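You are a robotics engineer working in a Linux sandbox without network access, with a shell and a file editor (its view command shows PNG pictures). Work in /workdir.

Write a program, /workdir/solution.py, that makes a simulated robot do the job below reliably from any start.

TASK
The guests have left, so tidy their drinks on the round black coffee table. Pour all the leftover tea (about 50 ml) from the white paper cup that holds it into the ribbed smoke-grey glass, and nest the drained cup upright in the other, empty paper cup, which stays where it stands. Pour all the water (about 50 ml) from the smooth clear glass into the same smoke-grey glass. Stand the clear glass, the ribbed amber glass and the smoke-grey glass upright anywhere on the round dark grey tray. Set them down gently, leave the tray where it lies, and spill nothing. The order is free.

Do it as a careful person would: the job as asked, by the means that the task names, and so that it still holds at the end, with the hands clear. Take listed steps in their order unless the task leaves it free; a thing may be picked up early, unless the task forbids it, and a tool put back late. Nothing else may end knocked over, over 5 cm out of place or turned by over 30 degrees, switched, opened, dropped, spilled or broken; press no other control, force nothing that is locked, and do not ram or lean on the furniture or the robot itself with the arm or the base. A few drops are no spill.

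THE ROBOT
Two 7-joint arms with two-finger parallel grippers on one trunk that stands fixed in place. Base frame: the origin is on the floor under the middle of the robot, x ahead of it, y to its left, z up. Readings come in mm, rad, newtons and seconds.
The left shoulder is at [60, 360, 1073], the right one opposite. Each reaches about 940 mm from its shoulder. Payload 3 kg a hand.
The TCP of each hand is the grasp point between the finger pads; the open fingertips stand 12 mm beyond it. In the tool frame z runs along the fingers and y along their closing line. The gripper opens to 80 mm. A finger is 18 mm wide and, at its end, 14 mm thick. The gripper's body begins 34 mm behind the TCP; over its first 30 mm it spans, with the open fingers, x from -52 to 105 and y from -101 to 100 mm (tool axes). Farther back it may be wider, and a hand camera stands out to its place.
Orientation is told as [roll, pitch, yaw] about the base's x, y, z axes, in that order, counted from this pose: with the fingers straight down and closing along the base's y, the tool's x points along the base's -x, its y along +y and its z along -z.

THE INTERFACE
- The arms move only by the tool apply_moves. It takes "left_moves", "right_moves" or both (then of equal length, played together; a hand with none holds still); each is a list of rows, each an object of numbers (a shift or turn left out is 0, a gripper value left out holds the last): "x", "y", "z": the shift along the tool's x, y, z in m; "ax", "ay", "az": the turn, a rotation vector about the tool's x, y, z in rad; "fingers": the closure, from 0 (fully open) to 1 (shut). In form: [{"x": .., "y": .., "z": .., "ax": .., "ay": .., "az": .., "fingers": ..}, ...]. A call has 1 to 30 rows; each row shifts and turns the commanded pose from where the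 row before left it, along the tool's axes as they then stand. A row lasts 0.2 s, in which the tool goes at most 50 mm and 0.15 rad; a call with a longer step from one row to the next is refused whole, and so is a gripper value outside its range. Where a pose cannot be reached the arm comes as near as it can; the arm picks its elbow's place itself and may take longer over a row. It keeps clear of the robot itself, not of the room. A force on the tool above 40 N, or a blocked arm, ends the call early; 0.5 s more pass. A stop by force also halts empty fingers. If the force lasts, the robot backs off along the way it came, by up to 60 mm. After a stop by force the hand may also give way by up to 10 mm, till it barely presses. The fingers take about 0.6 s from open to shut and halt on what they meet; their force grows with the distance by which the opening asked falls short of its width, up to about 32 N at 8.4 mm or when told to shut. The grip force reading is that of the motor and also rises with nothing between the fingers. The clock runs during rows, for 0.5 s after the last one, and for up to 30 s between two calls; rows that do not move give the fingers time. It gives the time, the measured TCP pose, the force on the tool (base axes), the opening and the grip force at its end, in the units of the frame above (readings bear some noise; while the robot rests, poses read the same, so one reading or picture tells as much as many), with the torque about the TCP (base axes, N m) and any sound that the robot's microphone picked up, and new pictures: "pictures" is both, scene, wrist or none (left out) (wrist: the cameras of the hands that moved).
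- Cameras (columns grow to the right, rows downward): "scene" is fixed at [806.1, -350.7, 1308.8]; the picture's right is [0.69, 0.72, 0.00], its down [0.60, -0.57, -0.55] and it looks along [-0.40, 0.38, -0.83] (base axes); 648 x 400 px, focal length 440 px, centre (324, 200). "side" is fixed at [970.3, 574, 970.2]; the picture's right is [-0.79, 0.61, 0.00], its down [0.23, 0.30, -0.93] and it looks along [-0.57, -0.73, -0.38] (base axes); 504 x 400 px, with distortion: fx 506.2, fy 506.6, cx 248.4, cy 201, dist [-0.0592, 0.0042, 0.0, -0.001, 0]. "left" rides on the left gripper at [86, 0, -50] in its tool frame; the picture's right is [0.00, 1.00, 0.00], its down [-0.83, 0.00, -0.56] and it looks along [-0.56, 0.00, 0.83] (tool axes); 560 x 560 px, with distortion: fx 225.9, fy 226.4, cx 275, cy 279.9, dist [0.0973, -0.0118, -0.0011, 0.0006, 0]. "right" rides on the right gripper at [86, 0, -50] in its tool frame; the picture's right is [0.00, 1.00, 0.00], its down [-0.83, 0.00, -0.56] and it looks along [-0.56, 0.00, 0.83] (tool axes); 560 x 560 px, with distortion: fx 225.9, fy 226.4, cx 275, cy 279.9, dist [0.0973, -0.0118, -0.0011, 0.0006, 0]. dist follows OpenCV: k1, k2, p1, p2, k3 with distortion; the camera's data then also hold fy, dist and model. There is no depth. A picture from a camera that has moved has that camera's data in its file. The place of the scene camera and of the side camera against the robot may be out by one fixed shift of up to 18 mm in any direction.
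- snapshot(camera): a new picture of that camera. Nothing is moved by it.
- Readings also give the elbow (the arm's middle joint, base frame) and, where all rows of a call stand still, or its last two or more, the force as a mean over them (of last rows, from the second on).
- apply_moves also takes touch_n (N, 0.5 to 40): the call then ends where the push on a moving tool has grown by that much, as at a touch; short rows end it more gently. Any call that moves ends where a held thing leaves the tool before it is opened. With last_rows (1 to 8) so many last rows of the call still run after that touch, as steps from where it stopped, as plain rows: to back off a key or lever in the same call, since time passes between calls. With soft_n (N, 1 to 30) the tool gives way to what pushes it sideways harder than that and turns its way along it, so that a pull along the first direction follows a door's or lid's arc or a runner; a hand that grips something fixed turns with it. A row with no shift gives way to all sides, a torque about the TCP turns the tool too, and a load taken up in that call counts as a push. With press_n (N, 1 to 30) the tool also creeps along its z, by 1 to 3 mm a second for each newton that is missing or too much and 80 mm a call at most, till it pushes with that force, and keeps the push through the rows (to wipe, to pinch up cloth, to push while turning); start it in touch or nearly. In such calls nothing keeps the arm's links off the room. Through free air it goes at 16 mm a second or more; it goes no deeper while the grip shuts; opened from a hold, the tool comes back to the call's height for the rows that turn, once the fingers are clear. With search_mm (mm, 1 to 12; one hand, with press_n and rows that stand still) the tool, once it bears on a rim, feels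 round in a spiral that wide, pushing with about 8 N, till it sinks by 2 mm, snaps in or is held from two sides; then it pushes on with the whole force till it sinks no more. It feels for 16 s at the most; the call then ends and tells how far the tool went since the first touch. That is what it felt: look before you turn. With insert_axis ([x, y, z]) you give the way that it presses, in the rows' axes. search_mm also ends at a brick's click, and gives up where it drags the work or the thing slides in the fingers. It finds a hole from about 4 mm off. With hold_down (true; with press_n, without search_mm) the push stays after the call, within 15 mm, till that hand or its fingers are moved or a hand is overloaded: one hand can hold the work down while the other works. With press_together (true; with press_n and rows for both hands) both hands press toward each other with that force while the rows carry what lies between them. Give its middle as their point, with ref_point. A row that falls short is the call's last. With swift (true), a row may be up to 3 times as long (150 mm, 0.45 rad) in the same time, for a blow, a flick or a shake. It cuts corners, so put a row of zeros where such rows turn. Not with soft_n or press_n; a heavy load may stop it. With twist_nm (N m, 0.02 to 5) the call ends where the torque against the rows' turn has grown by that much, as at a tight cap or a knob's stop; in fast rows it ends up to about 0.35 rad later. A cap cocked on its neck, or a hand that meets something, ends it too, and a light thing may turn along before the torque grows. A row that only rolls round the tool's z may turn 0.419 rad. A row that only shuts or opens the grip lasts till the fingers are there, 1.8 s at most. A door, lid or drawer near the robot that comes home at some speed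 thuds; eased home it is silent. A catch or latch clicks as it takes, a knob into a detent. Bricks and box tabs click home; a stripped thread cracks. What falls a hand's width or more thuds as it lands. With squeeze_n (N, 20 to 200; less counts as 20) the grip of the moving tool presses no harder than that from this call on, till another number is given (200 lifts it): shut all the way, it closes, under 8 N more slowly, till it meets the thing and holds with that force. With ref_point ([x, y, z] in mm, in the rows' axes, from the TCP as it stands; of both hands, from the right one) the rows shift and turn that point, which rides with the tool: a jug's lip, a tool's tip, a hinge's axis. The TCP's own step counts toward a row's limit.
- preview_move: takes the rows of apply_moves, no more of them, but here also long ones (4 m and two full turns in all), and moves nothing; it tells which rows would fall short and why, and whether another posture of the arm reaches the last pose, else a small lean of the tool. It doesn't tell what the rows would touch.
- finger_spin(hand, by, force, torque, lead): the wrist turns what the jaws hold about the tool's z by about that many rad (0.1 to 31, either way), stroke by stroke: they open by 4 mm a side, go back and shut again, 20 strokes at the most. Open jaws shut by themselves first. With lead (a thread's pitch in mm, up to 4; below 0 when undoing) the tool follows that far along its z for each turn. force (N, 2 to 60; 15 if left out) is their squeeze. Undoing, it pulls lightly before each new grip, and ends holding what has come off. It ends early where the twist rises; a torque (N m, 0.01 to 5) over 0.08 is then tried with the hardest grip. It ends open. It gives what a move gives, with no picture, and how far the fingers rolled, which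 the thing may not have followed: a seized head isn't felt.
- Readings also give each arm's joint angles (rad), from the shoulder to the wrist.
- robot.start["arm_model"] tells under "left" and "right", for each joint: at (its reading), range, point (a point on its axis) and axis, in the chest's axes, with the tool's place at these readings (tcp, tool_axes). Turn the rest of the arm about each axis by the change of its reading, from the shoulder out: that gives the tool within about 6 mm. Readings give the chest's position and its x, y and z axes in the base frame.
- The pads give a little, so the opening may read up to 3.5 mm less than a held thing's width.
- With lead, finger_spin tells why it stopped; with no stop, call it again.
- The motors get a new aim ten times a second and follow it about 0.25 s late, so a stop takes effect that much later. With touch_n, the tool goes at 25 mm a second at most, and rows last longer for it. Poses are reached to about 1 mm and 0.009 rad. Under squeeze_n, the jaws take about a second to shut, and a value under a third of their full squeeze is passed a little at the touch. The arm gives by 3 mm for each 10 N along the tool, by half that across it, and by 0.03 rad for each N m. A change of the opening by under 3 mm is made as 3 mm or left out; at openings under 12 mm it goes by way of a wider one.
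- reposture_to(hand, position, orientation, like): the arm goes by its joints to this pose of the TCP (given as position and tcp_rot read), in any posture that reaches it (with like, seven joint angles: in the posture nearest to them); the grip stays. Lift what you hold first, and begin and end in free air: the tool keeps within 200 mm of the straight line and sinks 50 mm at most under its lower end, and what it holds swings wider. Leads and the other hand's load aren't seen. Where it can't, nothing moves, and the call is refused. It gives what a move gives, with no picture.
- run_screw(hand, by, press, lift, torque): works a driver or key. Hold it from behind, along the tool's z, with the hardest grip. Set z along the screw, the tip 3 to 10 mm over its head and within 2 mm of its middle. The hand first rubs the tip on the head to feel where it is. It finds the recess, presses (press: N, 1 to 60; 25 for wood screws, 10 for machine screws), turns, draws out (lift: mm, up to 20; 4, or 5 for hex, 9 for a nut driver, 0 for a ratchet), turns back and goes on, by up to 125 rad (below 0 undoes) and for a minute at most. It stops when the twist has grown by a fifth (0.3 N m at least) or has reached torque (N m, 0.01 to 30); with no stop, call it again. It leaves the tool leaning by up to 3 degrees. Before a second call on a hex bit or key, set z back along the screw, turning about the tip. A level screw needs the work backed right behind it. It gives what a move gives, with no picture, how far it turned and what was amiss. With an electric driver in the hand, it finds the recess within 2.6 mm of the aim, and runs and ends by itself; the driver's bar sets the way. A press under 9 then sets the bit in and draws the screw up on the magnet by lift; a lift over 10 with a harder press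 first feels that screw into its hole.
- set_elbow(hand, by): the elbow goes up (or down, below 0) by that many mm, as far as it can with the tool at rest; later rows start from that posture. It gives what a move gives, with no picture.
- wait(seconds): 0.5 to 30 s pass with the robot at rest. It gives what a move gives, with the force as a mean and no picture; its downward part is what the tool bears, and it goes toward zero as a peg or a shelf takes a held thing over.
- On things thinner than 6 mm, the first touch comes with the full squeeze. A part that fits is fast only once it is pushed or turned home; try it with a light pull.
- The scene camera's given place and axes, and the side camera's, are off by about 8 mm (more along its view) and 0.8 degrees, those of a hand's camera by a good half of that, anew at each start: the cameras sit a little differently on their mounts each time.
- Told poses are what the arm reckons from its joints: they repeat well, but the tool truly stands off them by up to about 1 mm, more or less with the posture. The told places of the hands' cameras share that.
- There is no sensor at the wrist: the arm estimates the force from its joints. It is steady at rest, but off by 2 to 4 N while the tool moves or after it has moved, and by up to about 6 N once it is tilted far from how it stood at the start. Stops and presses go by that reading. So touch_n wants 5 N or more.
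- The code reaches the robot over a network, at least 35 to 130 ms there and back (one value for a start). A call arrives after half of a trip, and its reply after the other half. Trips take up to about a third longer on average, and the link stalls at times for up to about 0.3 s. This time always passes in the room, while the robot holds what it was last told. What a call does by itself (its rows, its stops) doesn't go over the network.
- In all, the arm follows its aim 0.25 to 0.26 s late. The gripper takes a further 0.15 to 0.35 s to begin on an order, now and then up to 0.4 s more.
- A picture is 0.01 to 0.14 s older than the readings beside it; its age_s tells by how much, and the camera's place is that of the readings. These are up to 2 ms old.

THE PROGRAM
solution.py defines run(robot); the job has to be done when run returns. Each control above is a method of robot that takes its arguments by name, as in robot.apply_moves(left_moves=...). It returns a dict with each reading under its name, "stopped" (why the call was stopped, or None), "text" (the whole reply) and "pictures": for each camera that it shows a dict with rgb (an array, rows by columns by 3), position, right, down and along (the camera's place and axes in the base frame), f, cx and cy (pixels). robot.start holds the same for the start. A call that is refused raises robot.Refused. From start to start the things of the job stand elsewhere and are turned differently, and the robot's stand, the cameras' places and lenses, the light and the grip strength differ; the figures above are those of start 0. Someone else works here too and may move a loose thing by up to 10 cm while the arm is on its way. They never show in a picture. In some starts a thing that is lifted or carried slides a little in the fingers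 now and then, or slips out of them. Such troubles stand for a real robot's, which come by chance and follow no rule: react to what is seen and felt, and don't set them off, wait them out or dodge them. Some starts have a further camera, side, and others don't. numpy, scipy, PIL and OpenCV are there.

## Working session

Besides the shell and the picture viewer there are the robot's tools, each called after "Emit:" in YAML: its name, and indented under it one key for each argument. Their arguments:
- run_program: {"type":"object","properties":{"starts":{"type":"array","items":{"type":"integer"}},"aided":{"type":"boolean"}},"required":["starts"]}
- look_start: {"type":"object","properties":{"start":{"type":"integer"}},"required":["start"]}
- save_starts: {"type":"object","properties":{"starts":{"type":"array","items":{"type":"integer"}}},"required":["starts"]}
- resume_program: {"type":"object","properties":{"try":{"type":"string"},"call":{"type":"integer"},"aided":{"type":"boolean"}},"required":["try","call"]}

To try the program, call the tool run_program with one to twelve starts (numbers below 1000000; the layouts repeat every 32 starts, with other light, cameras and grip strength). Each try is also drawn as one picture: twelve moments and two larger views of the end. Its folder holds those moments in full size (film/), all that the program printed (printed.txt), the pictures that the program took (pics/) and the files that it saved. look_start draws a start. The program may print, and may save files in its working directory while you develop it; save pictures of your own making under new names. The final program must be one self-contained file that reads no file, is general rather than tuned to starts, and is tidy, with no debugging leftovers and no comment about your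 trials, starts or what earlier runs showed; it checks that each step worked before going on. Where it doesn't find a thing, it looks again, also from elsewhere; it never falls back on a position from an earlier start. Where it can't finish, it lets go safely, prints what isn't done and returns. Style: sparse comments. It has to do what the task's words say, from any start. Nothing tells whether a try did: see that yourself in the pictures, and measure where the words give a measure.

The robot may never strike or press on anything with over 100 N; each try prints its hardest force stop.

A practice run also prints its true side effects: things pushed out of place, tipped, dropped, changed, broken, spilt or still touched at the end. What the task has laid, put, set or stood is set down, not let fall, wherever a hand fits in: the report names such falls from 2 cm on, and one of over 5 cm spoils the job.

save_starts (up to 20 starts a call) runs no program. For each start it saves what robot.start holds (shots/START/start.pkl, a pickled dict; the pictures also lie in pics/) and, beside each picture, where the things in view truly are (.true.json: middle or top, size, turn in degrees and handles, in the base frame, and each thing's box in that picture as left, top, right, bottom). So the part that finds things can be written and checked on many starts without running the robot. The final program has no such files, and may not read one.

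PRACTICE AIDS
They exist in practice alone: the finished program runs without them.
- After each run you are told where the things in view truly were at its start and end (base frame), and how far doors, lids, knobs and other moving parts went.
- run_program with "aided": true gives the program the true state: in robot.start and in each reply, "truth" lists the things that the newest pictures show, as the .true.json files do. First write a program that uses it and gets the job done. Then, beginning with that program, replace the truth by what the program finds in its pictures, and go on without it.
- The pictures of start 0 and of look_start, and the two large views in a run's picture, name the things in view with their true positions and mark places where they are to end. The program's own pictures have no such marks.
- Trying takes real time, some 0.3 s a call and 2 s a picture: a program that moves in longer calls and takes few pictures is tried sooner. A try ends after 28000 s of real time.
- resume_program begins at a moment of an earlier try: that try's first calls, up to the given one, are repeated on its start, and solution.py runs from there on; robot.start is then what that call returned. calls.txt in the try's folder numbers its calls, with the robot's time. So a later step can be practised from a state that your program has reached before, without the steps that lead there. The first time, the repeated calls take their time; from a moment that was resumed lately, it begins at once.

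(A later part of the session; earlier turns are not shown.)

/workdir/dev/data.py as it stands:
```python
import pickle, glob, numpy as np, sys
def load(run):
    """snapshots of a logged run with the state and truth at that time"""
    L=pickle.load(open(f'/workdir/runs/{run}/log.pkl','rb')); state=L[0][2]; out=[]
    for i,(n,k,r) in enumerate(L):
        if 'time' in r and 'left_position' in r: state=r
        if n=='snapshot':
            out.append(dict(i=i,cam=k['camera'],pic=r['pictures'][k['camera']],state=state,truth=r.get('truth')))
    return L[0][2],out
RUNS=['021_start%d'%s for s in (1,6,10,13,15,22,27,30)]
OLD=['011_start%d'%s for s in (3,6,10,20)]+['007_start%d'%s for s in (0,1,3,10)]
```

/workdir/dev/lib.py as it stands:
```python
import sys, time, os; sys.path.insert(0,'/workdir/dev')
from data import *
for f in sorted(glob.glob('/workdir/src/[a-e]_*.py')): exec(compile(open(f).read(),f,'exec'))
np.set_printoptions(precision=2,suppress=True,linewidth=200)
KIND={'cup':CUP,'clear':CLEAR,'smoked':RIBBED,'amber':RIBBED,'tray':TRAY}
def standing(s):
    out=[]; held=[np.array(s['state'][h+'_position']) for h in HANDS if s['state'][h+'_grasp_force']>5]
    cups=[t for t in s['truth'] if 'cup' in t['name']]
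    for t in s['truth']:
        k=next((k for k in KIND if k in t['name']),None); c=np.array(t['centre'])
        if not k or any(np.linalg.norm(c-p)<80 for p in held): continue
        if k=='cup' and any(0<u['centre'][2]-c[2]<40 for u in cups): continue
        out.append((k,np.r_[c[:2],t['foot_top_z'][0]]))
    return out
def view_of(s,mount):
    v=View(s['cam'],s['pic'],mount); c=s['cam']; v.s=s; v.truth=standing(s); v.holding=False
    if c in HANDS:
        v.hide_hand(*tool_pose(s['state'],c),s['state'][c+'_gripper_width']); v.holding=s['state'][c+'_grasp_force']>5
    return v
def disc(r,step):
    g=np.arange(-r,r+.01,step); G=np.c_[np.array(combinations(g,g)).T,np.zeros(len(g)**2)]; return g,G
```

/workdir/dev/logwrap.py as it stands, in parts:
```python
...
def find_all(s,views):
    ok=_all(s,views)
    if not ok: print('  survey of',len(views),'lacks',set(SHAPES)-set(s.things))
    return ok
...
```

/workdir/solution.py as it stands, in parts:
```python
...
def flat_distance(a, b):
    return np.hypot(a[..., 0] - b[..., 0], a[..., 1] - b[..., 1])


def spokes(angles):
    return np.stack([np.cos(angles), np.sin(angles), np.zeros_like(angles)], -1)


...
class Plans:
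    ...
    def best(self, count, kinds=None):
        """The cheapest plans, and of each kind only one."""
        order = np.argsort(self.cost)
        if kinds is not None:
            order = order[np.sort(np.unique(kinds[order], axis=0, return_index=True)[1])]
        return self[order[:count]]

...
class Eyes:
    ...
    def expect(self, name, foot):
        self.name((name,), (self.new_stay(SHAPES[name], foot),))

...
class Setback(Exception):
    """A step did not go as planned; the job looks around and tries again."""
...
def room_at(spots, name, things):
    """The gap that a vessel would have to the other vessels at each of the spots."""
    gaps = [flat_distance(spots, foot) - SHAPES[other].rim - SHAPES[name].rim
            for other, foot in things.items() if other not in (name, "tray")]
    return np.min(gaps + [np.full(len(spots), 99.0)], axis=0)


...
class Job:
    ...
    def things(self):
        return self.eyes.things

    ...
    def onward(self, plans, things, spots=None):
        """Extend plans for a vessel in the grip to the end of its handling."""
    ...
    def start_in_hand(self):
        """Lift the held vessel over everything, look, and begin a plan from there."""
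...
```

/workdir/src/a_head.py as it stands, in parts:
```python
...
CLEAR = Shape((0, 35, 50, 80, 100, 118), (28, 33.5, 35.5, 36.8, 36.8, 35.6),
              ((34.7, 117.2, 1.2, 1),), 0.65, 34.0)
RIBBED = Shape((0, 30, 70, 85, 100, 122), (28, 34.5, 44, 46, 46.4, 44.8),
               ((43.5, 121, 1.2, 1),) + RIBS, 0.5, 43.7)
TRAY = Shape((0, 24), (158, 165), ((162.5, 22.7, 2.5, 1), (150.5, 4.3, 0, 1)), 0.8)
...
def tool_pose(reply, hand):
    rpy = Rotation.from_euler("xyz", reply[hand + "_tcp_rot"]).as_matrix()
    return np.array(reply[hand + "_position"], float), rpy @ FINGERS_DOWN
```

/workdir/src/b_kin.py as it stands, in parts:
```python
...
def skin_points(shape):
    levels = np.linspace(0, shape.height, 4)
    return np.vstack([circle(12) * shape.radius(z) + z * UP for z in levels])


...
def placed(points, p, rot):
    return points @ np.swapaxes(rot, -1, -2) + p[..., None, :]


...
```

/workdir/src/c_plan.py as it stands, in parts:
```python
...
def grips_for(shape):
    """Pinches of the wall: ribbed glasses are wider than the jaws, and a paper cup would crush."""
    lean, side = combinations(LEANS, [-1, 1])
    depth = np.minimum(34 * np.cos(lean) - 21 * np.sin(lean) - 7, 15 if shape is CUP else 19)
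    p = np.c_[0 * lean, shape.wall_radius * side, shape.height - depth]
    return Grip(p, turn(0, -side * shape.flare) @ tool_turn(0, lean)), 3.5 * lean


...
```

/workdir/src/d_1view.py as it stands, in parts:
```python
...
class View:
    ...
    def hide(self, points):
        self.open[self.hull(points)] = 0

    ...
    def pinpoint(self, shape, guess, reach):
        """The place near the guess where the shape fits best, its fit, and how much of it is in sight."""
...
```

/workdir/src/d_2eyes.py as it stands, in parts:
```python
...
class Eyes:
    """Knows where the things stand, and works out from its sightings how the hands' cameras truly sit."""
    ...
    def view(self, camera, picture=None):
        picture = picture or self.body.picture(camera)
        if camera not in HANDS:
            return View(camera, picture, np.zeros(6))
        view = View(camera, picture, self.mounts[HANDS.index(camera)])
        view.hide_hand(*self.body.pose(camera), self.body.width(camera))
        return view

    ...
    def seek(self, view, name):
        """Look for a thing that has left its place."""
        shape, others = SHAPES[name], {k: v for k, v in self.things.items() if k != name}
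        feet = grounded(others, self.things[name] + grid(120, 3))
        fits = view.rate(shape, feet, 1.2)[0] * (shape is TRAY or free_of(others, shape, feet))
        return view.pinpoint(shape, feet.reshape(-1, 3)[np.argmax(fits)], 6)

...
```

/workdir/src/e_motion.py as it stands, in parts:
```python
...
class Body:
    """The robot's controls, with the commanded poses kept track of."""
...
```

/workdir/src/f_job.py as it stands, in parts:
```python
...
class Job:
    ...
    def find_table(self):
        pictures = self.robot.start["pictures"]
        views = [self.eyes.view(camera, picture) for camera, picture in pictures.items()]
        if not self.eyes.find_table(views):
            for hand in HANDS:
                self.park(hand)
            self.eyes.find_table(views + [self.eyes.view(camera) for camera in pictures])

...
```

Emit:
run_program:
  starts: [100,101,102,121]

```text
start 100: the program ran to its end; ended at 193 s after 115 calls; force stops 0; side effects: none; picture: runs/022_start100/film.png
truly, at the start (base frame, mm): used paper cup middle [370.0, 289.0, 464.0], turned 180.0 degrees; used smoked glass middle [490.0, 326.0, 486.0], turned 180.0 degrees; used paper cup middle [340.0, 196.0, 464.0], turned 180.0 degrees; used clear glass middle [600.0, 331.0, 484.0], turned 180.0 degrees; round tray middle [550.0, 89.0, 437.0], turned 180.0 degrees; used amber glass middle [710.0, 261.0, 486.0], turned 180.0 degrees
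truly, at the end (base frame, mm): used paper cup middle [340.0, 197.0, 494.0], turned 66.0 degrees; used smoked glass middle [515.0, 176.0, 490.0], turned 148.0 degrees; used paper cup middle [340.0, 197.0, 464.0], turned -180.0 degrees; used clear glass middle [514.0, 4.0, 488.0], turned -107.0 degrees; round tray middle [550.0, 89.0, 437.0], turned 180.0 degrees; used amber glass middle [642.0, 87.0, 490.0], turned 118.0 degrees
smo l c0 l0 w4.1 down -0.8 slid 0 swung 0
tea l c2 l0 w4.6 down 1.1 slid 0 swung 1
cle l c3 l14 w4.6 down -0.9 slid 1 swung 1
amb l c0 l0 w3.0 down -0.9 slid 0 swung 0
All done.
real 287 cpu 26

start 101: the program ran to its end; ended at 202 s after 115 calls; force stops 0; side effects: none; picture: runs/022_start101/film.png
truly, at the start (base frame, mm): used paper cup middle [357.0, 157.0, 464.0], turned -180.0 degrees; used smoked glass middle [477.0, 194.0, 486.0], turned -180.0 degrees; used paper cup middle [327.0, 65.0, 464.0], turned -180.0 degrees; used clear glass middle [599.0, 174.0, 484.0], turned 92.0 degrees; round tray middle [537.0, -43.0, 437.0], turned -180.0 degrees; used amber glass middle [697.0, 129.0, 486.0], turned -180.0 degrees
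truly, at the end (base frame, mm): used paper cup middle [328.0, 63.0, 494.0], turned 60.0 degrees; used smoked glass middle [502.0, 43.0, 490.0], turned 150.0 degrees; used paper cup middle [328.0, 63.0, 464.0], turned -180.0 degrees; used clear glass middle [470.0, -110.0, 488.0], turned 139.0 degrees; round tray middle [537.0, -43.0, 437.0], turned 180.0 degrees; used amber glass middle [628.0, -45.0, 490.0], turned 119.0 degrees
smo l c0 l0 w2.9 down -0.5 slid 0 swung 0
tea l c3 l27 w5.3 down -0.2 slid 2 swung 5
cle l c3 l14 w4.6 down 1.7 slid 1 swung 6
amb l c0 l0 w3.1 down -0.6 slid 0 swung 0
All done.
real 285 cpu 32

start 102: the program ran to its end; ended at 221 s after 127 calls; force stops 0; side effects: none; picture: runs/022_start102/film.png
truly, at the start (base frame, mm): used paper cup middle [383.0, 107.0, 464.0], turned -180.0 degrees; used smoked glass middle [503.0, 144.0, 486.0], turned -180.0 degrees; used paper cup middle [353.0, 15.0, 464.0], turned -180.0 degrees; used clear glass middle [613.0, 150.0, 484.0], turned -180.0 degrees; round tray middle [563.0, -93.0, 437.0], turned -180.0 degrees; used amber glass middle [723.0, 79.0, 486.0], turned -180.0 degrees
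truly, at the end (base frame, mm): used paper cup middle [352.0, 14.0, 493.0], turned 81.0 degrees; used smoked glass middle [476.0, -93.0, 490.0], turned 122.0 degrees; used paper cup middle [352.0, 14.0, 464.0], turned -179.0 degrees; used clear glass middle [599.0, -8.0, 488.0], turned -98.0 degrees; round tray middle [563.0, -93.0, 437.0], turned 180.0 degrees; used amber glass middle [598.0, -130.0, 490.0], turned 150.0 degrees
smo r c0 l0 w3.0 down -0.5 slid 0 swung 0
tea r c1 l0 w4.2 down -1.2 slid 0 swung 1
cle l c4 l14 w4.2 down 1.4 slid -0 swung 2
amb l c2 l0 w4.6 down -0.2 slid 0 swung 0
All done.
real 328 cpu 37

start 121: the program ran to its end; ended at 201 s after 117 calls; force stops 0; side effects: none; picture: runs/022_start121/film.png
truly, at the start (base frame, mm): used paper cup middle [460.0, -309.0, 464.0], turned 135.0 degrees; used smoked glass middle [571.0, -354.0, 486.0], turned 76.0 degrees; used paper cup middle [374.0, -353.0, 464.0], turned 135.0 degrees; used clear glass middle [653.0, -442.0, 484.0], turned 135.0 degrees; round tray middle [446.0, -578.0, 437.0], turned 135.0 degrees; used amber glass middle [681.0, -569.0, 486.0], turned 135.0 degrees
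truly, at the end (base frame, mm): used paper cup middle [375.0, -353.0, 493.0], turned 53.0 degrees; used smoked glass middle [530.0, -547.0, 490.0], turned 34.0 degrees; used paper cup middle [375.0, -353.0, 464.0], turned 134.0 degrees; used clear glass middle [445.0, -671.0, 488.0], turned -123.0 degrees; round tray middle [446.0, -578.0, 437.0], turned 135.0 degrees; used amber glass middle [361.0, -543.0, 490.0], turned -167.0 degrees
smo r c0 l0 w4.6 down -0.4 slid 0 swung 0
tea r c1 l0 w4.3 down -0.6 slid -1 swung 2
cle r c3 l14 w5.0 down 0.6 slid -1 swung 1
amb r c1 l0 w5.0 down -0.8 slid 0 swung 0
All done.
real 295 cpu 28
```

View /workdir/runs/022_start121/film.png

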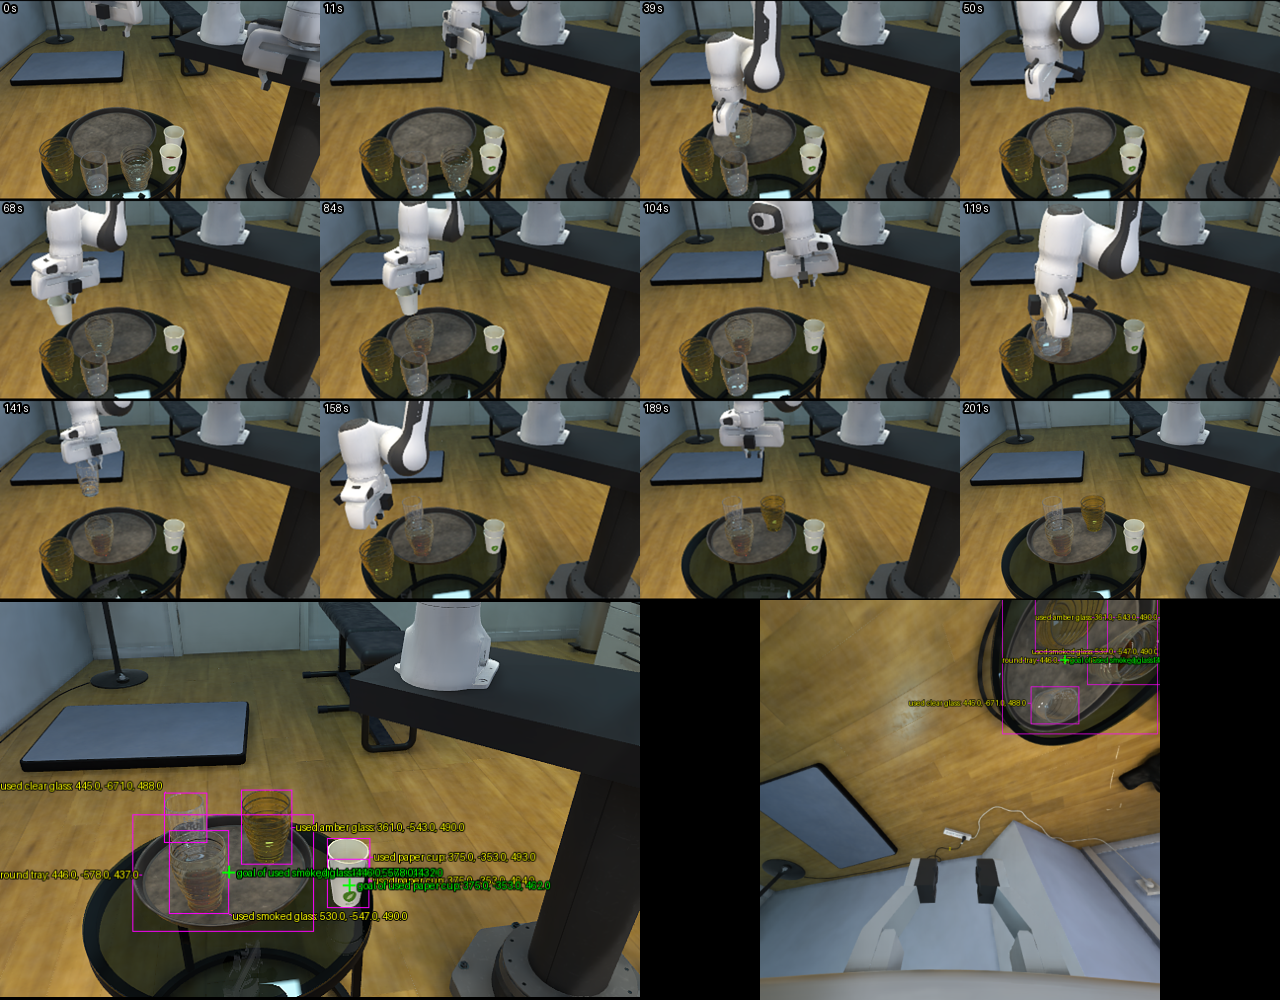

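Emit:
run_program:
  starts: [128,129,130,131,135,136,137,138,139,140,141,142]

```text
start 128: the program ran to its end; ended at 243 s after 145 calls; force stops 0; side effects: none; picture: runs/023_start128/film.png
truly, at the start (base frame, mm): used paper cup middle [503.0, 144.0, 464.0], turned 135.0 degrees; used smoked glass middle [604.0, 106.0, 486.0], turned -127.0 degrees; used paper cup middle [416.0, 99.0, 464.0], turned 135.0 degrees; used clear glass middle [695.0, 11.0, 484.0], turned 135.0 degrees; round tray middle [488.0, -125.0, 437.0], turned 135.0 degrees; used amber glass middle [724.0, -116.0, 486.0], turned 135.0 degrees
truly, at the end (base frame, mm): used paper cup middle [416.0, 98.0, 493.0], turned -125.0 degrees; used smoked glass middle [424.0, -59.0, 490.0], turned -67.0 degrees; used paper cup middle [416.0, 98.0, 464.0], turned 136.0 degrees; used clear glass middle [453.0, -211.0, 488.0], turned -36.0 degrees; round tray middle [488.0, -125.0, 437.0], turned 135.0 degrees; used amber glass middle [576.0, -89.0, 490.0], turned -165.0 degrees
smo r c0 l0 w4.1 down -0.7 slid 0 swung 0
tea l c2 l0 w4.6 down -0.9 slid 1 swung 1
  [78] stopped: stopped in row 6 (right hand): the held thing left the tool; the commanded pose is now the measured one
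clear glass: the clear glass is not between the fingers
cle r c3 l14 w5.1 down -0.2 slid 2 swung 3
amb r c0 l0 w4.1 down -0.3 slid 0 swung 0
All done.
real 612 cpu 38

start 129: the program ran to its end; ended at 214 s after 127 calls; force stops 0; side effects: none; picture: runs/023_start129/film.png
truly, at the start (base frame, mm): used paper cup middle [475.0, -130.0, 464.0], turned -90.0 degrees; used smoked glass middle [437.0, -10.0, 486.0], turned -90.0 degrees; used paper cup middle [567.0, -160.0, 464.0], turned -90.0 degrees; used clear glass middle [433.0, 100.0, 484.0], turned -90.0 degrees; round tray middle [675.0, 50.0, 437.0], turned -90.0 degrees; used amber glass middle [503.0, 210.0, 486.0], turned -90.0 degrees
truly, at the end (base frame, mm): used paper cup middle [565.0, -160.0, 493.0], turned -104.0 degrees; used smoked glass middle [582.0, 48.0, 490.0], turned -59.0 degrees; used paper cup middle [565.0, -160.0, 464.0], turned -96.0 degrees; used clear glass middle [675.0, 143.0, 488.0], turned 169.0 degrees; round tray middle [675.0, 50.0, 437.0], turned -90.0 degrees; used amber glass middle [676.0, -43.0, 490.0], turned -122.0 degrees
smo l c0 l0 w4.8 down -0.8 slid 0 swung 0
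tea l c4 l14 w4.8 down 0.5 slid -1 swung 2
cle l c3 l14 w4.4 down 1.0 slid 0 swung 1
amb r c2 l0 w4.1 down -0.8 slid 0 swung 0
All done.
real 481 cpu 28

start 130: the program ran to its end; ended at 196 s after 117 calls; force stops 0; side effects: none; picture: runs/023_start130/film.png
truly, at the start (base frame, mm): used paper cup middle [370.0, -42.0, 464.0], turned 180.0 degrees; used smoked glass middle [490.0, -5.0, 486.0], turned 180.0 degrees; used paper cup middle [340.0, -135.0, 464.0], turned 180.0 degrees; used clear glass middle [600.0, 0.0, 484.0], turned 180.0 degrees; round tray middle [550.0, -242.0, 437.0], turned 180.0 degrees; used amber glass middle [710.0, -70.0, 486.0], turned 180.0 degrees
truly, at the end (base frame, mm): used paper cup middle [341.0, -133.0, 493.0], turned 59.0 degrees; used smoked glass middle [553.0, -152.0, 490.0], turned 152.0 degrees; used paper cup middle [341.0, -133.0, 464.0], turned -177.0 degrees; used clear glass middle [637.0, -278.0, 488.0], turned -76.0 degrees; round tray middle [550.0, -242.0, 437.0], turned 180.0 degrees; used amber glass middle [487.0, -310.0, 490.0], turned 120.0 degrees
smo r c0 l0 w3.6 down 0.1 slid 0 swung 0
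tea r c1 l0 w4.6 down -3.1 slid 4 swung 1
cle r c3 l14 w4.4 down 1.1 slid -0 swung 6
amb r c1 l0 w4.9 down -1.1 slid 0 swung 0
All done.
real 506 cpu 27

start 131: the program ran to its end; ended at 187 s after 115 calls; force stops 0; side effects: none; picture: runs/023_start131/film.png
truly, at the start (base frame, mm): used paper cup middle [344.0, 57.0, 464.0], turned 180.0 degrees; used smoked glass middle [464.0, 94.0, 486.0], turned 180.0 degrees; used paper cup middle [314.0, -36.0, 464.0], turned 180.0 degrees; used clear glass middle [574.0, 99.0, 484.0], turned 180.0 degrees; round tray middle [524.0, -143.0, 437.0], turned 180.0 degrees; used amber glass middle [684.0, 29.0, 486.0], turned 180.0 degrees
truly, at the end (base frame, mm): used paper cup middle [316.0, -36.0, 493.0], turned 4.0 degrees; used smoked glass middle [460.0, -78.0, 490.0], turned 136.0 degrees; used paper cup middle [316.0, -36.0, 464.0], turned 180.0 degrees; used clear glass middle [559.0, -227.0, 488.0], turned -70.0 degrees; round tray middle [524.0, -143.0, 437.0], turned 180.0 degrees; used amber glass middle [611.0, -105.0, 490.0], turned -179.0 degrees
smo r c0 l0 w3.9 down 0.3 slid 0 swung 0
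tea r c2 l0 w4.1 down -0.8 slid 1 swung 1
cle r c3 l14 w3.9 down 1.0 slid -1 swung 1
amb r c1 l0 w4.8 down -0.2 slid 0 swung 0
All done.
real 469 cpu 29

start 135: the program ran to its end; ended at 196 s after 115 calls; force stops 0; side effects: none; picture: runs/023_start135/film.png
truly, at the start (base frame, mm): used paper cup middle [370.0, -10.0, 464.0], turned -180.0 degrees; used smoked glass middle [490.0, 27.0, 486.0], turned -180.0 degrees; used paper cup middle [340.0, -102.0, 464.0], turned -180.0 degrees; used clear glass middle [598.0, 9.0, 484.0], turned 5.0 degrees; round tray middle [550.0, -210.0, 437.0], turned -180.0 degrees; used amber glass middle [710.0, -38.0, 486.0], turned -180.0 degrees
truly, at the end (base frame, mm): used paper cup middle [341.0, -104.0, 493.0], turned 56.0 degrees; used smoked glass middle [514.0, -128.0, 490.0], turned 148.0 degrees; used paper cup middle [341.0, -104.0, 464.0], turned 180.0 degrees; used clear glass middle [586.0, -294.0, 488.0], turned 74.0 degrees; round tray middle [550.0, -210.0, 437.0], turned -180.0 degrees; used amber glass middle [636.0, -176.0, 490.0], turned 179.0 degrees
smo r c0 l0 w4.0 down -0.6 slid 0 swung 0
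tea r c1 l0 w4.2 down -1.7 slid 1 swung 0
cle r c3 l14 w4.0 down 0.2 slid 1 swung 4
amb r c1 l0 w4.6 down -0.1 slid 0 swung 0
All done.
real 460 cpu 26

start 136: the program ran to its end; ended at 200 s after 117 calls; force stops 0; side effects: none; picture: runs/023_start136/film.png
truly, at the start (base frame, mm): used paper cup middle [477.0, 99.0, 464.0], turned 135.0 degrees; used smoked glass middle [589.0, 40.0, 486.0], turned 135.0 degrees; used paper cup middle [391.0, 54.0, 464.0], turned 135.0 degrees; used clear glass middle [670.0, -34.0, 484.0], turned 135.0 degrees; round tray middle [463.0, -171.0, 437.0], turned 135.0 degrees; used amber glass middle [698.0, -162.0, 486.0], turned 135.0 degrees
truly, at the end (base frame, mm): used paper cup middle [390.0, 53.0, 493.0], turned 58.0 degrees; used smoked glass middle [503.0, -85.0, 490.0], turned 92.0 degrees; used paper cup middle [390.0, 53.0, 464.0], turned 135.0 degrees; used clear glass middle [527.0, -236.0, 488.0], turned -33.0 degrees; round tray middle [463.0, -171.0, 437.0], turned 135.0 degrees; used amber glass middle [378.0, -135.0, 490.0], turned -105.0 degrees
smo r c0 l0 w3.9 down -0.3 slid 0 swung 0
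tea r c1 l0 w4.7 down -0.5 slid 1 swung 2
cle r c3 l14 w4.3 down 0.3 slid -0 swung 1
amb r c1 l0 w2.7 down -0.6 slid 0 swung 0
All done.
real 504 cpu 27

start 137: the program ran to its end; ended at 189 s after 115 calls; force stops 0; side effects: none; picture: runs/023_start137/film.png
truly, at the start (base frame, mm): used paper cup middle [370.0, 232.0, 464.0], turned 180.0 degrees; used smoked glass middle [487.0, 280.0, 486.0], turned -77.0 degrees; used paper cup middle [340.0, 139.0, 464.0], turned 180.0 degrees; used clear glass middle [600.0, 274.0, 484.0], turned 180.0 degrees; round tray middle [550.0, 32.0, 437.0], turned 180.0 degrees; used amber glass middle [710.0, 204.0, 486.0], turned 180.0 degrees
truly, at the end (base frame, mm): used paper cup middle [341.0, 139.0, 493.0], turned -124.0 degrees; used smoked glass middle [486.0, 98.0, 490.0], turned -122.0 degrees; used paper cup middle [341.0, 139.0, 464.0], turned -180.0 degrees; used clear glass middle [486.0, -34.0, 488.0], turned -80.0 degrees; round tray middle [550.0, 32.0, 437.0], turned 180.0 degrees; used amber glass middle [636.0, 63.0, 490.0], turned 148.0 degrees
smo l c0 l0 w4.5 down -0.2 slid 0 swung 0
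tea l c2 l0 w4.8 down -0.7 slid 0 swung 2
cle l c3 l14 w4.8 down 0.5 slid -0 swung 1
amb l c0 l0 w3.0 down -0.4 slid 0 swung 0
All done.
real 496 cpu 26

start 138: the program ran to its end; ended at 225 s after 127 calls; force stops 0; side effects: none; picture: runs/023_start138/film.png
truly, at the start (base frame, mm): used paper cup middle [691.0, -107.0, 464.0], turned 0.0 degrees; used smoked glass middle [571.0, -144.0, 486.0], turned 0.0 degrees; used paper cup middle [721.0, -15.0, 464.0], turned 0.0 degrees; used clear glass middle [461.0, -150.0, 484.0], turned 0.0 degrees; round tray middle [511.0, 93.0, 437.0], turned 0.0 degrees; used amber glass middle [351.0, -79.0, 486.0], turned 0.0 degrees
truly, at the end (base frame, mm): used paper cup middle [720.0, -17.0, 493.0], turned -6.0 degrees; used smoked glass middle [426.0, 60.0, 490.0], turned 93.0 degrees; used paper cup middle [720.0, -17.0, 464.0], turned 0.0 degrees; used clear glass middle [597.0, 127.0, 488.0], turned 101.0 degrees; round tray middle [511.0, 93.0, 437.0], turned 0.0 degrees; used amber glass middle [543.0, 7.0, 490.0], turned 33.0 degrees
smo l c1 l0 w3.1 down -0.2 slid 0 swung 0
tea r c7 l14 w4.4 down 0.1 slid 0 swung 2
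cle l c3 l14 w4.2 down -0.2 slid 0 swung 4
amb l c1 l0 w3.4 down 0.3 slid 0 swung 0
All done.
real 540 cpu 31

start 139: the program ran to its end; ended at 213 s after 127 calls; force stops 0; side effects: none; picture: runs/023_start139/film.png
truly, at the start (base frame, mm): used paper cup middle [420.0, 138.0, 464.0], turned -180.0 degrees; used smoked glass middle [540.0, 175.0, 486.0], turned -180.0 degrees; used paper cup middle [390.0, 46.0, 464.0], turned -180.0 degrees; used clear glass middle [654.0, 164.0, 484.0], turned 85.0 degrees; round tray middle [600.0, -62.0, 437.0], turned -180.0 degrees; used amber glass middle [760.0, 110.0, 486.0], turned -180.0 degrees
truly, at the end (base frame, mm): used paper cup middle [390.0, 45.0, 493.0], turned -96.0 degrees; used smoked glass middle [518.0, -25.0, 490.0], turned 120.0 degrees; used paper cup middle [390.0, 45.0, 464.0], turned -180.0 degrees; used clear glass middle [636.0, 24.0, 488.0], turned -8.0 degrees; round tray middle [600.0, -62.0, 437.0], turned -180.0 degrees; used amber glass middle [564.0, -150.0, 490.0], turned 88.0 degrees
smo r c0 l0 w4.3 down -1.3 slid 0 swung 0
tea r c2 l14 w4.8 down 1.2 slid -1 swung 1
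cle l c4 l14 w4.8 down 0.9 slid -1 swung 1
amb l c3 l0 w2.8 down 5.2 slid 0 swung 0
All done.
real 514 cpu 28

start 140: the program ran to its end; ended at 205 s after 125 calls; force stops 0; side effects: none; picture: runs/023_start140/film.png
truly, at the start (base frame, mm): used paper cup middle [382.0, 57.0, 464.0], turned 180.0 degrees; used smoked glass middle [502.0, 94.0, 486.0], turned 180.0 degrees; used paper cup middle [352.0, -36.0, 464.0], turned 180.0 degrees; used clear glass middle [612.0, 99.0, 484.0], turned 180.0 degrees; round tray middle [562.0, -143.0, 437.0], turned 180.0 degrees; used amber glass middle [722.0, 29.0, 486.0], turned 180.0 degrees
truly, at the end (base frame, mm): used paper cup middle [353.0, -35.0, 493.0], turned 109.0 degrees; used smoked glass middle [498.0, -78.0, 490.0], turned 137.0 degrees; used paper cup middle [353.0, -35.0, 464.0], turned -179.0 degrees; used clear glass middle [528.0, -228.0, 488.0], turned -21.0 degrees; round tray middle [562.0, -143.0, 437.0], turned 180.0 degrees; used amber glass middle [628.0, -79.0, 490.0], turned 150.0 degrees
smo r c0 l0 w2.9 down 0.2 slid 0 swung 0
tea r c1 l0 w4.7 down -0.9 slid -0 swung 1
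cle r c3 l14 w5.0 down 1.0 slid -1 swung 1
amb l c2 l0 w4.7 down -0.6 slid 0 swung 0
All done.
real 496 cpu 31

start 141: the program ran to its end; ended at 190 s after 115 calls; force stops 0; side effects: none; picture: runs/023_start141/film.png
truly, at the start (base frame, mm): used paper cup middle [420.0, 216.0, 464.0], turned 180.0 degrees; used smoked glass middle [540.0, 253.0, 486.0], turned 180.0 degrees; used paper cup middle [390.0, 123.0, 464.0], turned 180.0 degrees; used clear glass middle [650.0, 258.0, 484.0], turned 180.0 degrees; round tray middle [600.0, 16.0, 437.0], turned 180.0 degrees; used amber glass middle [760.0, 188.0, 486.0], turned 180.0 degrees
truly, at the end (base frame, mm): used paper cup middle [390.0, 123.0, 493.0], turned -125.0 degrees; used smoked glass middle [536.0, 82.0, 490.0], turned 147.0 degrees; used paper cup middle [390.0, 123.0, 464.0], turned 180.0 degrees; used clear glass middle [533.0, -52.0, 488.0], turned -68.0 degrees; round tray middle [600.0, 16.0, 437.0], turned 180.0 degrees; used amber glass middle [687.0, 49.0, 490.0], turned 148.0 degrees
smo l c0 l0 w4.6 down -0.4 slid 0 swung 0
tea l c1 l0 w4.6 down -1.9 slid 1 swung 1
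cle l c3 l14 w4.2 down 0.0 slid 0 swung 5
amb l c0 l0 w3.1 down -0.2 slid 0 swung 0
All done.
real 489 cpu 25

start 142: the program ran to its end; ended at 222 s after 130 calls; force stops 0; side effects: none; picture: runs/023_start142/film.png
truly, at the start (base frame, mm): used paper cup middle [371.0, 107.0, 464.0], turned 180.0 degrees; used smoked glass middle [491.0, 144.0, 486.0], turned 180.0 degrees; used paper cup middle [341.0, 14.0, 464.0], turned 180.0 degrees; used clear glass middle [605.0, 132.0, 484.0], turned 104.0 degrees; round tray middle [551.0, -93.0, 437.0], turned 180.0 degrees; used amber glass middle [711.0, 79.0, 486.0], turned 180.0 degrees
truly, at the end (base frame, mm): used paper cup middle [340.0, 13.0, 493.0], turned 122.0 degrees; used smoked glass middle [488.0, -27.0, 490.0], turned 137.0 degrees; used paper cup middle [340.0, 13.0, 464.0], turned 180.0 degrees; used clear glass middle [551.0, -185.0, 488.0], turned -97.0 degrees; round tray middle [551.0, -93.0, 437.0], turned 180.0 degrees; used amber glass middle [618.0, -29.0, 490.0], turned 151.0 degrees
smo r c0 l0 w2.9 down -0.5 slid 0 swung 0
tea r c2 l0 w4.5 down -0.4 slid -0 swung 1
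cle r c4 l14 w4.0 down -0.5 slid 1 swung 4
amb l c1 l0 w4.5 down -0.8 slid 0 swung 0
All done.
real 550 cpu 36
```

```bash
cd /workdir && cat dev/trace.py; sed -n 72,84p runs/023_start128/calls.txt | cut -c1-200; ls runs/023_start128/pics/*right.png | tr '\n' ' ' | sed 's/runs.023_start128.pics.//g'; python3 - <<'E'
import pickle
L=pickle.load(open('/workdir/runs/023_start128/log.pkl','rb'))
for i in range(74,83):
    n,k,r=L[i]
    if 'time' in r: print(i,n,r['time'],r['right_position'],r['right_gripper_width'],r['right_grasp_force'],r['right_contact_force'],r['stopped'],r.get('heard'))
E
```

```text
import pickle, sys, numpy as np
L=pickle.load(open(f'/workdir/runs/{sys.argv[1]}/log.pkl','rb')); a,b=int(sys.argv[2]),int(sys.argv[3]); key=sys.argv[4] if len(sys.argv)>4 else 'zzz'
for i,(n,k,r) in enumerate(L):
    if not a<=i<=b: continue
    h=k.get('hand') or next((x[:-6] for x in k if x.endswith('_moves')),None)
    s='%d %s'%(i,n[:5])
    if n=='snapshot': s+=' '+k['camera']
    if 'time' in r and h: s+=' %s t%.1f %s F%s w%.1f g%.1f %s%s'%(h[0],r['time'],r[h+'_position'],r[h+'_contact_force'],r[h+'_gripper_width'],r[h+'_grasp_force'],'STOP ' if r['stopped'] else '',r.get('heard',''))
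    print(s,[([int(v) for v in t['centre']],t['tilt']) for t in r.get('truth',[]) if key in t['name']])
72 127.2 s apply_moves
73 127.3 s snapshot
74 128.4 s apply_moves
75 128.5 s snapshot
76 131.4 s apply_moves
77 132.6 s apply_moves
78 134.3 s apply_moves
79 135.5 s apply_moves
80 137.1 s apply_moves
81 139.1 s reposture_to
82 139.2 s snapshot
83 141.4 s reposture_to
84 141.4 s snapshot
000_right.png 003_right.png 006_right.png 008_right.png 010_right.png 014_right.png 016_right.png 018_right.png 023_right.png 026_right.png 032_right.png 088_right.png 090_right.png 092_right.png 101_right.png 103_right.png 105_right.png 107_right.png 111_right.png 113_right.png 115_right.png 120_right.png 122_right.png 127_right.png 132_right.png 134_right.png 140_right.png 144_right.png 147_right.png 149_right.png 153_right.png 155_right.png 161_right.png 164_right.png 167_right.png 169_right.png 171_right.png 74 apply_moves 128.4 [662.1, 19.6, 570.4] 30.0 0.1 [0.9, 0.4, 1.2] None None
76 apply_moves 131.4 [661.6, 18.2, 523.9] 30.0 0.0 [-0.9, 2.1, 1.3] None None
77 apply_moves 132.6 [661.6, 18.4, 523.9] 4.9 20.1 [-0.9, 2.5, 1.5] None None
78 apply_moves 134.3 [661.4, 18.4, 613.5] 0.0 15.5 [1.3, 0.3, 0.0] stopped in row 6 (right hand): the held thing left the tool; the commanded pose is now the measured one None
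79 apply_moves 135.5 [661.5, 18.5, 613.4] 24.0 0.1 [1.3, 0.3, 0.0] None None
80 apply_moves 137.1 [661.9, 18.5, 698.1] 24.0 0.1 [0.1, 1.2, 0.1] None None
81 reposture_to 139.1 [556.3, -51.2, 799.3] 24.0 0.1 [-0.6, 0.1, -0.4] None None
```

```bash
cd /workdir && cp solution.py dev/solution_023.py && cat > dev/inject.py <<'E'

_t2,_handle,_pour,_put,_carry=Job.take,Job.handle,Job.pour,Job.put,Job.carry
done=set()
def once(k):
    if k in done: return False
    done.add(k); print('INJECT',k); return True
def shove(s,name,d):
    # believe the thing elsewhere, at a free place
    for a in np.arange(0,6.3,.3):
        f=s.things[name]+d*spokes(np.array(a))
        if name=='tray' and flat_distance(f,s.eyes.table)<50 or name!='tray' and room_at(f[None],name,s.things)[0]>5 and flat_distance(f,s.eyes.table)<250 and abs(flat_distance(f,s.things['tray'])-157)>35: break
    s.eyes.expect(name,f)
def handle(s,name):
    if name=='smoked glass' and once('tray'): shove(s,'tray',70)
    if name=='amber glass' and once('target'): shove(s,name,45)
    if name=='tea cup' and once('receiver'): shove(s,'smoked glass',80)
    return _handle(s,name)
def put(s,plan,leeway=16):
    if plan.name=='tea cup' and once('empty'):
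        shove(s,'empty cup',50); s.planned=dict(s.things); p=s.onward(s.start_in_hand(),s.things).best(1)
        if len(p): plan=p
    return _put(s,plan,leeway)
cnt=[0]
def carry(s,path,**k):
    if s.held.name=='clear glass' and k.get('spin')==0.05 and cnt[0]<3:
        cnt[0]+=1; print('INJECT stop'); raise Setback('injected')
    return _carry(s,path,**k)
Job.handle,Job.put,Job.carry=handle,put,carry
E
cat dev/inject.py >> solution.py
```

```text
(no output)
```

Emit:
run_program:
  starts: [0,10,13,22]
  aided: true

```text
start 0: the program ran to its end; ended at 382 s after 207 calls; force stops 0; side effects: none; picture: runs/024_start0/film.png
truly, at the start (base frame, mm): used paper cup middle [503.0, 144.0, 464.0], turned 135.0 degrees; used smoked glass middle [604.0, 106.0, 486.0], turned -127.0 degrees; used paper cup middle [416.0, 99.0, 464.0], turned 135.0 degrees; used clear glass middle [695.0, 11.0, 484.0], turned 135.0 degrees; round tray middle [488.0, -125.0, 437.0], turned 135.0 degrees; used amber glass middle [724.0, -116.0, 486.0], turned 135.0 degrees
truly, at the end (base frame, mm): used paper cup middle [418.0, 99.0, 494.0], turned -139.0 degrees; used smoked glass middle [424.0, -58.0, 490.0], turned -68.0 degrees; used paper cup middle [418.0, 99.0, 464.0], turned 134.0 degrees; used clear glass middle [454.0, -210.0, 488.0], turned -52.0 degrees; round tray middle [488.0, -125.0, 437.0], turned 135.0 degrees; used amber glass middle [576.0, -89.0, 490.0], turned -165.0 degrees
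INJECT tray
smoked glass: the tray has moved
smo r c0 l0 w4.2 down -0.4 slid 0 swung 0
INJECT receiver
tea cup: the smoked glass has moved
INJECT empty
tea l c1 l0 w4.6 down 0.6 slid 1 swung 3
INJECT stop
clear glass: injected; planning anew
INJECT stop
clear glass: injected; planning anew
INJECT stop
clear glass: injected
cle r c4 l14 w5.0 down 2.4 slid -1 swung 4
cle r c4 l14 w4.8 down 0.4 slid -1 swung 1
INJECT target
amber glass: the amber glass has moved
amb r c0 l0 w4.0 down -1.0 slid 0 swung 0
All done.
real 647 cpu 80

start 10: the program ran to its end; ended at 414 s after 218 calls; force stops 0; side effects: none; picture: runs/024_start10/film.png
truly, at the start (base frame, mm): used paper cup middle [691.0, -107.0, 464.0], turned 0.0 degrees; used smoked glass middle [571.0, -144.0, 486.0], turned 0.0 degrees; used paper cup middle [721.0, -15.0, 464.0], turned 0.0 degrees; used clear glass middle [461.0, -150.0, 484.0], turned 0.0 degrees; round tray middle [511.0, 93.0, 437.0], turned 0.0 degrees; used amber glass middle [351.0, -79.0, 486.0], turned 0.0 degrees
truly, at the end (base frame, mm): used paper cup middle [721.0, -15.0, 493.0], turned -6.0 degrees; used smoked glass middle [391.0, 65.0, 490.0], turned -62.0 degrees; used paper cup middle [721.0, -15.0, 464.0], turned 0.0 degrees; used clear glass middle [545.0, 178.0, 488.0], turned 144.0 degrees; round tray middle [510.0, 93.0, 437.0], turned 0.0 degrees; used amber glass middle [542.0, 7.0, 490.0], turned 31.0 degrees
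INJECT tray
smo l c1 l0 w3.9 down -0.1 slid 0 swung 0
INJECT receiver
tea cup: the tray has moved
smoked glass: there is no free way to do it
INJECT empty
tea r c6 l14 w4.4 down -0.1 slid 1 swung 2
INJECT stop
clear glass: injected; planning anew
INJECT stop
clear glass: injected; planning anew
INJECT stop
clear glass: injected
cle l c3 l14 w4.2 down 3.0 slid -3 swung 1
cle l c3 l14 w5.1 down -0.1 slid 1 swung 1
INJECT target
amber glass: the amber glass has moved
amb l c0 l0 w3.7 down -0.4 slid 0 swung 0
smoked glass: there is no free way to do it
smoked glass: there is no free way to do it
Not done: stand the smoked glass on the tray
real 691 cpu 99

start 13: the program ran to its end; ended at 299 s after 186 calls; force stops 0; side effects: none; picture: runs/024_start13/film.png
truly, at the start (base frame, mm): used paper cup middle [420.0, 216.0, 464.0], turned -180.0 degrees; used smoked glass middle [540.0, 253.0, 486.0], turned -180.0 degrees; used paper cup middle [390.0, 124.0, 464.0], turned -180.0 degrees; used clear glass middle [650.0, 259.0, 484.0], turned -180.0 degrees; round tray middle [600.0, 16.0, 437.0], turned -180.0 degrees; used amber glass middle [760.0, 188.0, 486.0], turned -180.0 degrees
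truly, at the end (base frame, mm): used paper cup middle [392.0, 121.0, 493.0], turned -180.0 degrees; used smoked glass middle [536.0, 82.0, 490.0], turned 134.0 degrees; used paper cup middle [392.0, 121.0, 464.0], turned -180.0 degrees; used clear glass middle [538.0, -49.0, 488.0], turned 46.0 degrees; round tray middle [600.0, 16.0, 437.0], turned 180.0 degrees; used amber glass middle [686.0, 49.0, 490.0], turned 148.0 degrees
INJECT tray
smoked glass: the tray has moved; planning anew
smo l c3 l0 w4.2 down -0.2 slid 0 swung 0
INJECT receiver
tea cup: the smoked glass has moved; planning anew
INJECT empty
tea l c2 l0 w4.2 down -1.3 slid 1 swung 3
INJECT stop
clear glass: injected; planning anew
INJECT stop
clear glass: injected; planning anew
INJECT stop
clear glass: injected
cle l c3 l14 w4.2 down 0.9 slid -0 swung 1
cle l c3 l14 w5.1 down 1.9 slid -2 swung 1
INJECT target
amber glass: the amber glass has moved
amb l c0 l0 w3.0 down -0.4 slid 0 swung 0
All done.
real 563 cpu 49

start 22: the program ran to its end; ended at 381 s after 210 calls; force stops 0; side effects: none; picture: runs/024_start22/film.png
truly, at the start (base frame, mm): used paper cup middle [341.0, 107.0, 464.0], turned -180.0 degrees; used smoked glass middle [461.0, 144.0, 486.0], turned -180.0 degrees; used paper cup middle [311.0, 15.0, 464.0], turned -180.0 degrees; used clear glass middle [562.0, 126.0, 484.0], turned 4.0 degrees; round tray middle [521.0, -93.0, 437.0], turned -180.0 degrees; used amber glass middle [681.0, 79.0, 486.0], turned -180.0 degrees
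truly, at the end (base frame, mm): used paper cup middle [312.0, 13.0, 494.0], turned 66.0 degrees; used smoked glass middle [458.0, -25.0, 490.0], turned 152.0 degrees; used paper cup middle [312.0, 13.0, 464.0], turned -179.0 degrees; used clear glass middle [487.0, -175.0, 488.0], turned 53.0 degrees; round tray middle [521.0, -93.0, 437.0], turned 180.0 degrees; used amber glass middle [609.0, -57.0, 490.0], turned 152.0 degrees
INJECT tray
smoked glass: the tray has moved; planning anew
smo r c3 l0 w4.0 down -1.1 slid 0 swung 0
INJECT receiver
tea cup: the smoked glass has moved
INJECT empty
tea cup: the empty cup has moved; planning anew
tea l c3 l27 w5.0 down 1.7 slid -1 swung 2
INJECT stop
clear glass: injected; planning anew
INJECT stop
clear glass: injected; planning anew
INJECT stop
clear glass: injected
cle r c3 l14 w4.3 down 0.6 slid 0 swung 2
cle l c3 l14 w4.6 down 0.3 slid 0 swung 1
INJECT target
amber glass: the amber glass has moved
amb l c0 l0 w4.3 down 0.4 slid 0 swung 0
All done.
real 641 cpu 67
```

```bash
cd /workdir/dev && cat > p11.py <<'E'
from lib import *
rng=np.random.default_rng(1)
for run in sys.argv[1:]:
    st,S=load(run); r=type('R',(),{})(); r.start=st; B=Body(r); E=Eyes(B); E.find_table([E.view(c,p) for c,p in st['pictures'].items()]); V=[]
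    for s in S[:4]: B.state=s['state']; V.append(E.view(s['cam'],s['pic']))
    E.find_all(V); tray=E.things['tray']; out=[]
    for a,s in zip(S[1:],S):
        c=s['cam']; p,R=tool_pose(s['state'],c)
        if s['state'][c+'_grasp_force']>5 and a['state'][c+'_grasp_force']<5 and flat_distance(p,tray)<140 and c==V[0].camera:
            B.state=s['state']; v=E.view(c,s['pic']); G,_=grips_for(RIBBED); G2,_=grips_for(CLEAR)
            G=G if abs(R[2,2])>.99 else G2
            g=G[min(range(6),key=lambda i:abs((R@G.rot[i].T)[2,2]-1)*1e4+flat_distance(p-R@G.rot[i].T@G.p[i],tool_pose(a['state'],c)[0])*0+abs(flat_distance(p-R@G.rot[i].T@G.p[i],tray)-92))]
            v.hide(placed(skin_points(RIBBED)*[1.1,1.1,1],*(lambda A:(p-A@g.p,A))(R@g.rot.T)))
            f,fit,sight=v.pinpoint(TRAY,tray,16)
            E.things['tray']=tray+70*spokes(np.array(rng.uniform(0,7))); _,ffit,fsight=v.pinpoint(TRAY,E.things['tray'],16); f2,fit2,s2=E.seek(v,'tray')
            out.append('[%.2f s%.2f e%.0f | %.2f s%.2f | %.2f e%.0f]'%(fit,sight,flat_distance(f,tray),ffit,fsight,fit2,flat_distance(f2,tray)))
    print(run[4:],*out)
E
export OMP_NUM_THREADS=1; (python3 p11.py 023_start12{8,9} 023_start13{0,1,5,6} > o1.txt 2>&1 &  python3 p11.py 023_start13{7,8,9} 023_start14{0,1,2} > o2.txt 2>&1; wait); cat o1.txt o2.txt
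```

```text
start128 [1.97 s0.64 e1 | 0.24 s0.45 | 1.97 e1] [0.76 s0.32 e4 | 0.22 s0.29 | 0.76 e4] [1.48 s0.59 e2 | 0.08 s0.63 | 1.48 e2]
start129 [1.24 s0.54 e1 | 0.14 s0.38 | 1.34 e1] [0.89 s0.60 e1 | 0.18 s0.50 | 0.81 e1]
start130 [0.77 s0.27 e3 | 0.13 s0.39 | 0.77 e2] [1.31 s0.62 e2 | 0.15 s0.50 | 1.33 e2] [1.71 s0.54 e2 | 0.29 s0.63 | 1.72 e2]
start131 [0.82 s0.30 e0 | 0.10 s0.21 | 0.82 e0] [1.42 s0.61 e2 | 0.30 s0.62 | 1.36 e2] [0.90 s0.49 e1 | 0.16 s0.39 | 0.90 e1]
start135 [0.62 s0.22 e1 | 0.06 s0.27 | 0.63 e1] [1.78 s0.60 e0 | 0.30 s0.46 | 1.69 e0] [1.00 s0.52 e4 | 0.18 s0.44 | 1.01 e0]
start136 [0.60 s0.25 e1 | 0.11 s0.35 | 0.58 e1] [0.52 s0.19 e1 | 0.04 s0.09 | 0.52 e1] [0.63 s0.39 e2 | 0.15 s0.56 | 0.69 e2]
start137 [1.76 s0.60 e0 | 0.33 s0.48 | 1.81 e0] [1.56 s0.58 e0 | 0.04 s0.41 | 1.61 e0] [1.34 s0.55 e1 | 0.22 s0.50 | 1.30 e1]
start138 [0.61 s0.26 e2 | 0.02 s0.14 | 0.61 e1] [0.66 s0.26 e3 | 0.11 s0.28 | 0.67 e4] [0.97 s0.38 e4 | 0.06 s0.18 | 0.93 e3]
start139 [0.59 s0.20 e0 | 0.02 s0.11 | 0.60 e0]
start140 [0.69 s0.22 e1 | 0.08 s0.28 | 0.69 e1] [0.89 s0.37 e0 | 0.26 s0.48 | 0.84 e0]
start141 [1.77 s0.55 e1 | 0.09 s0.41 | 1.74 e1] [1.56 s0.59 e1 | 0.11 s0.54 | 1.67 e1] [0.95 s0.38 e2 | 0.13 s0.37 | 0.98 e2]
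Traceback (most recent call last):
  File "/workdir/dev/p11.py", line 6, in <module>
    E.find_all(V); tray=E.things['tray']; out=[]
    ~~~~~~~~~~^^^
  File "/workdir/src/d_2eyes.py", line 141, in find_all
    table = self.find_flat(views, TABLE, 80)
  File "/workdir/src/d_2eyes.py", line 114, in find_flat
    return self.verify(views, shape, feet.reshape(-1, 3)[np.argmax(vote(views, shape, feet, 5))])
           ~~~~~~~~~~~^^^^^^^^^^^^^^^^^^^^^^^^^^^^^^^^^^^^^^^^^^^^^^^^^^^^^^^^^^^^^^^^^^^^^^^^^^^
  File "/workdir/src/d_2eyes.py", line 108, in verify
    self.record(view, shape, stay, foot)
    ~~~~~~~~~~~^^^^^^^^^^^^^^^^^^^^^^^^^
  File "/workdir/src/d_2eyes.py", line 72, in record
    self.sightings.append((HANDS.index(view.camera), stay, *view.told,
                           ~~~~~~~~~~~^^^^^^^^^^^^^
ValueError: tuple.index(x): x not in tuple
```

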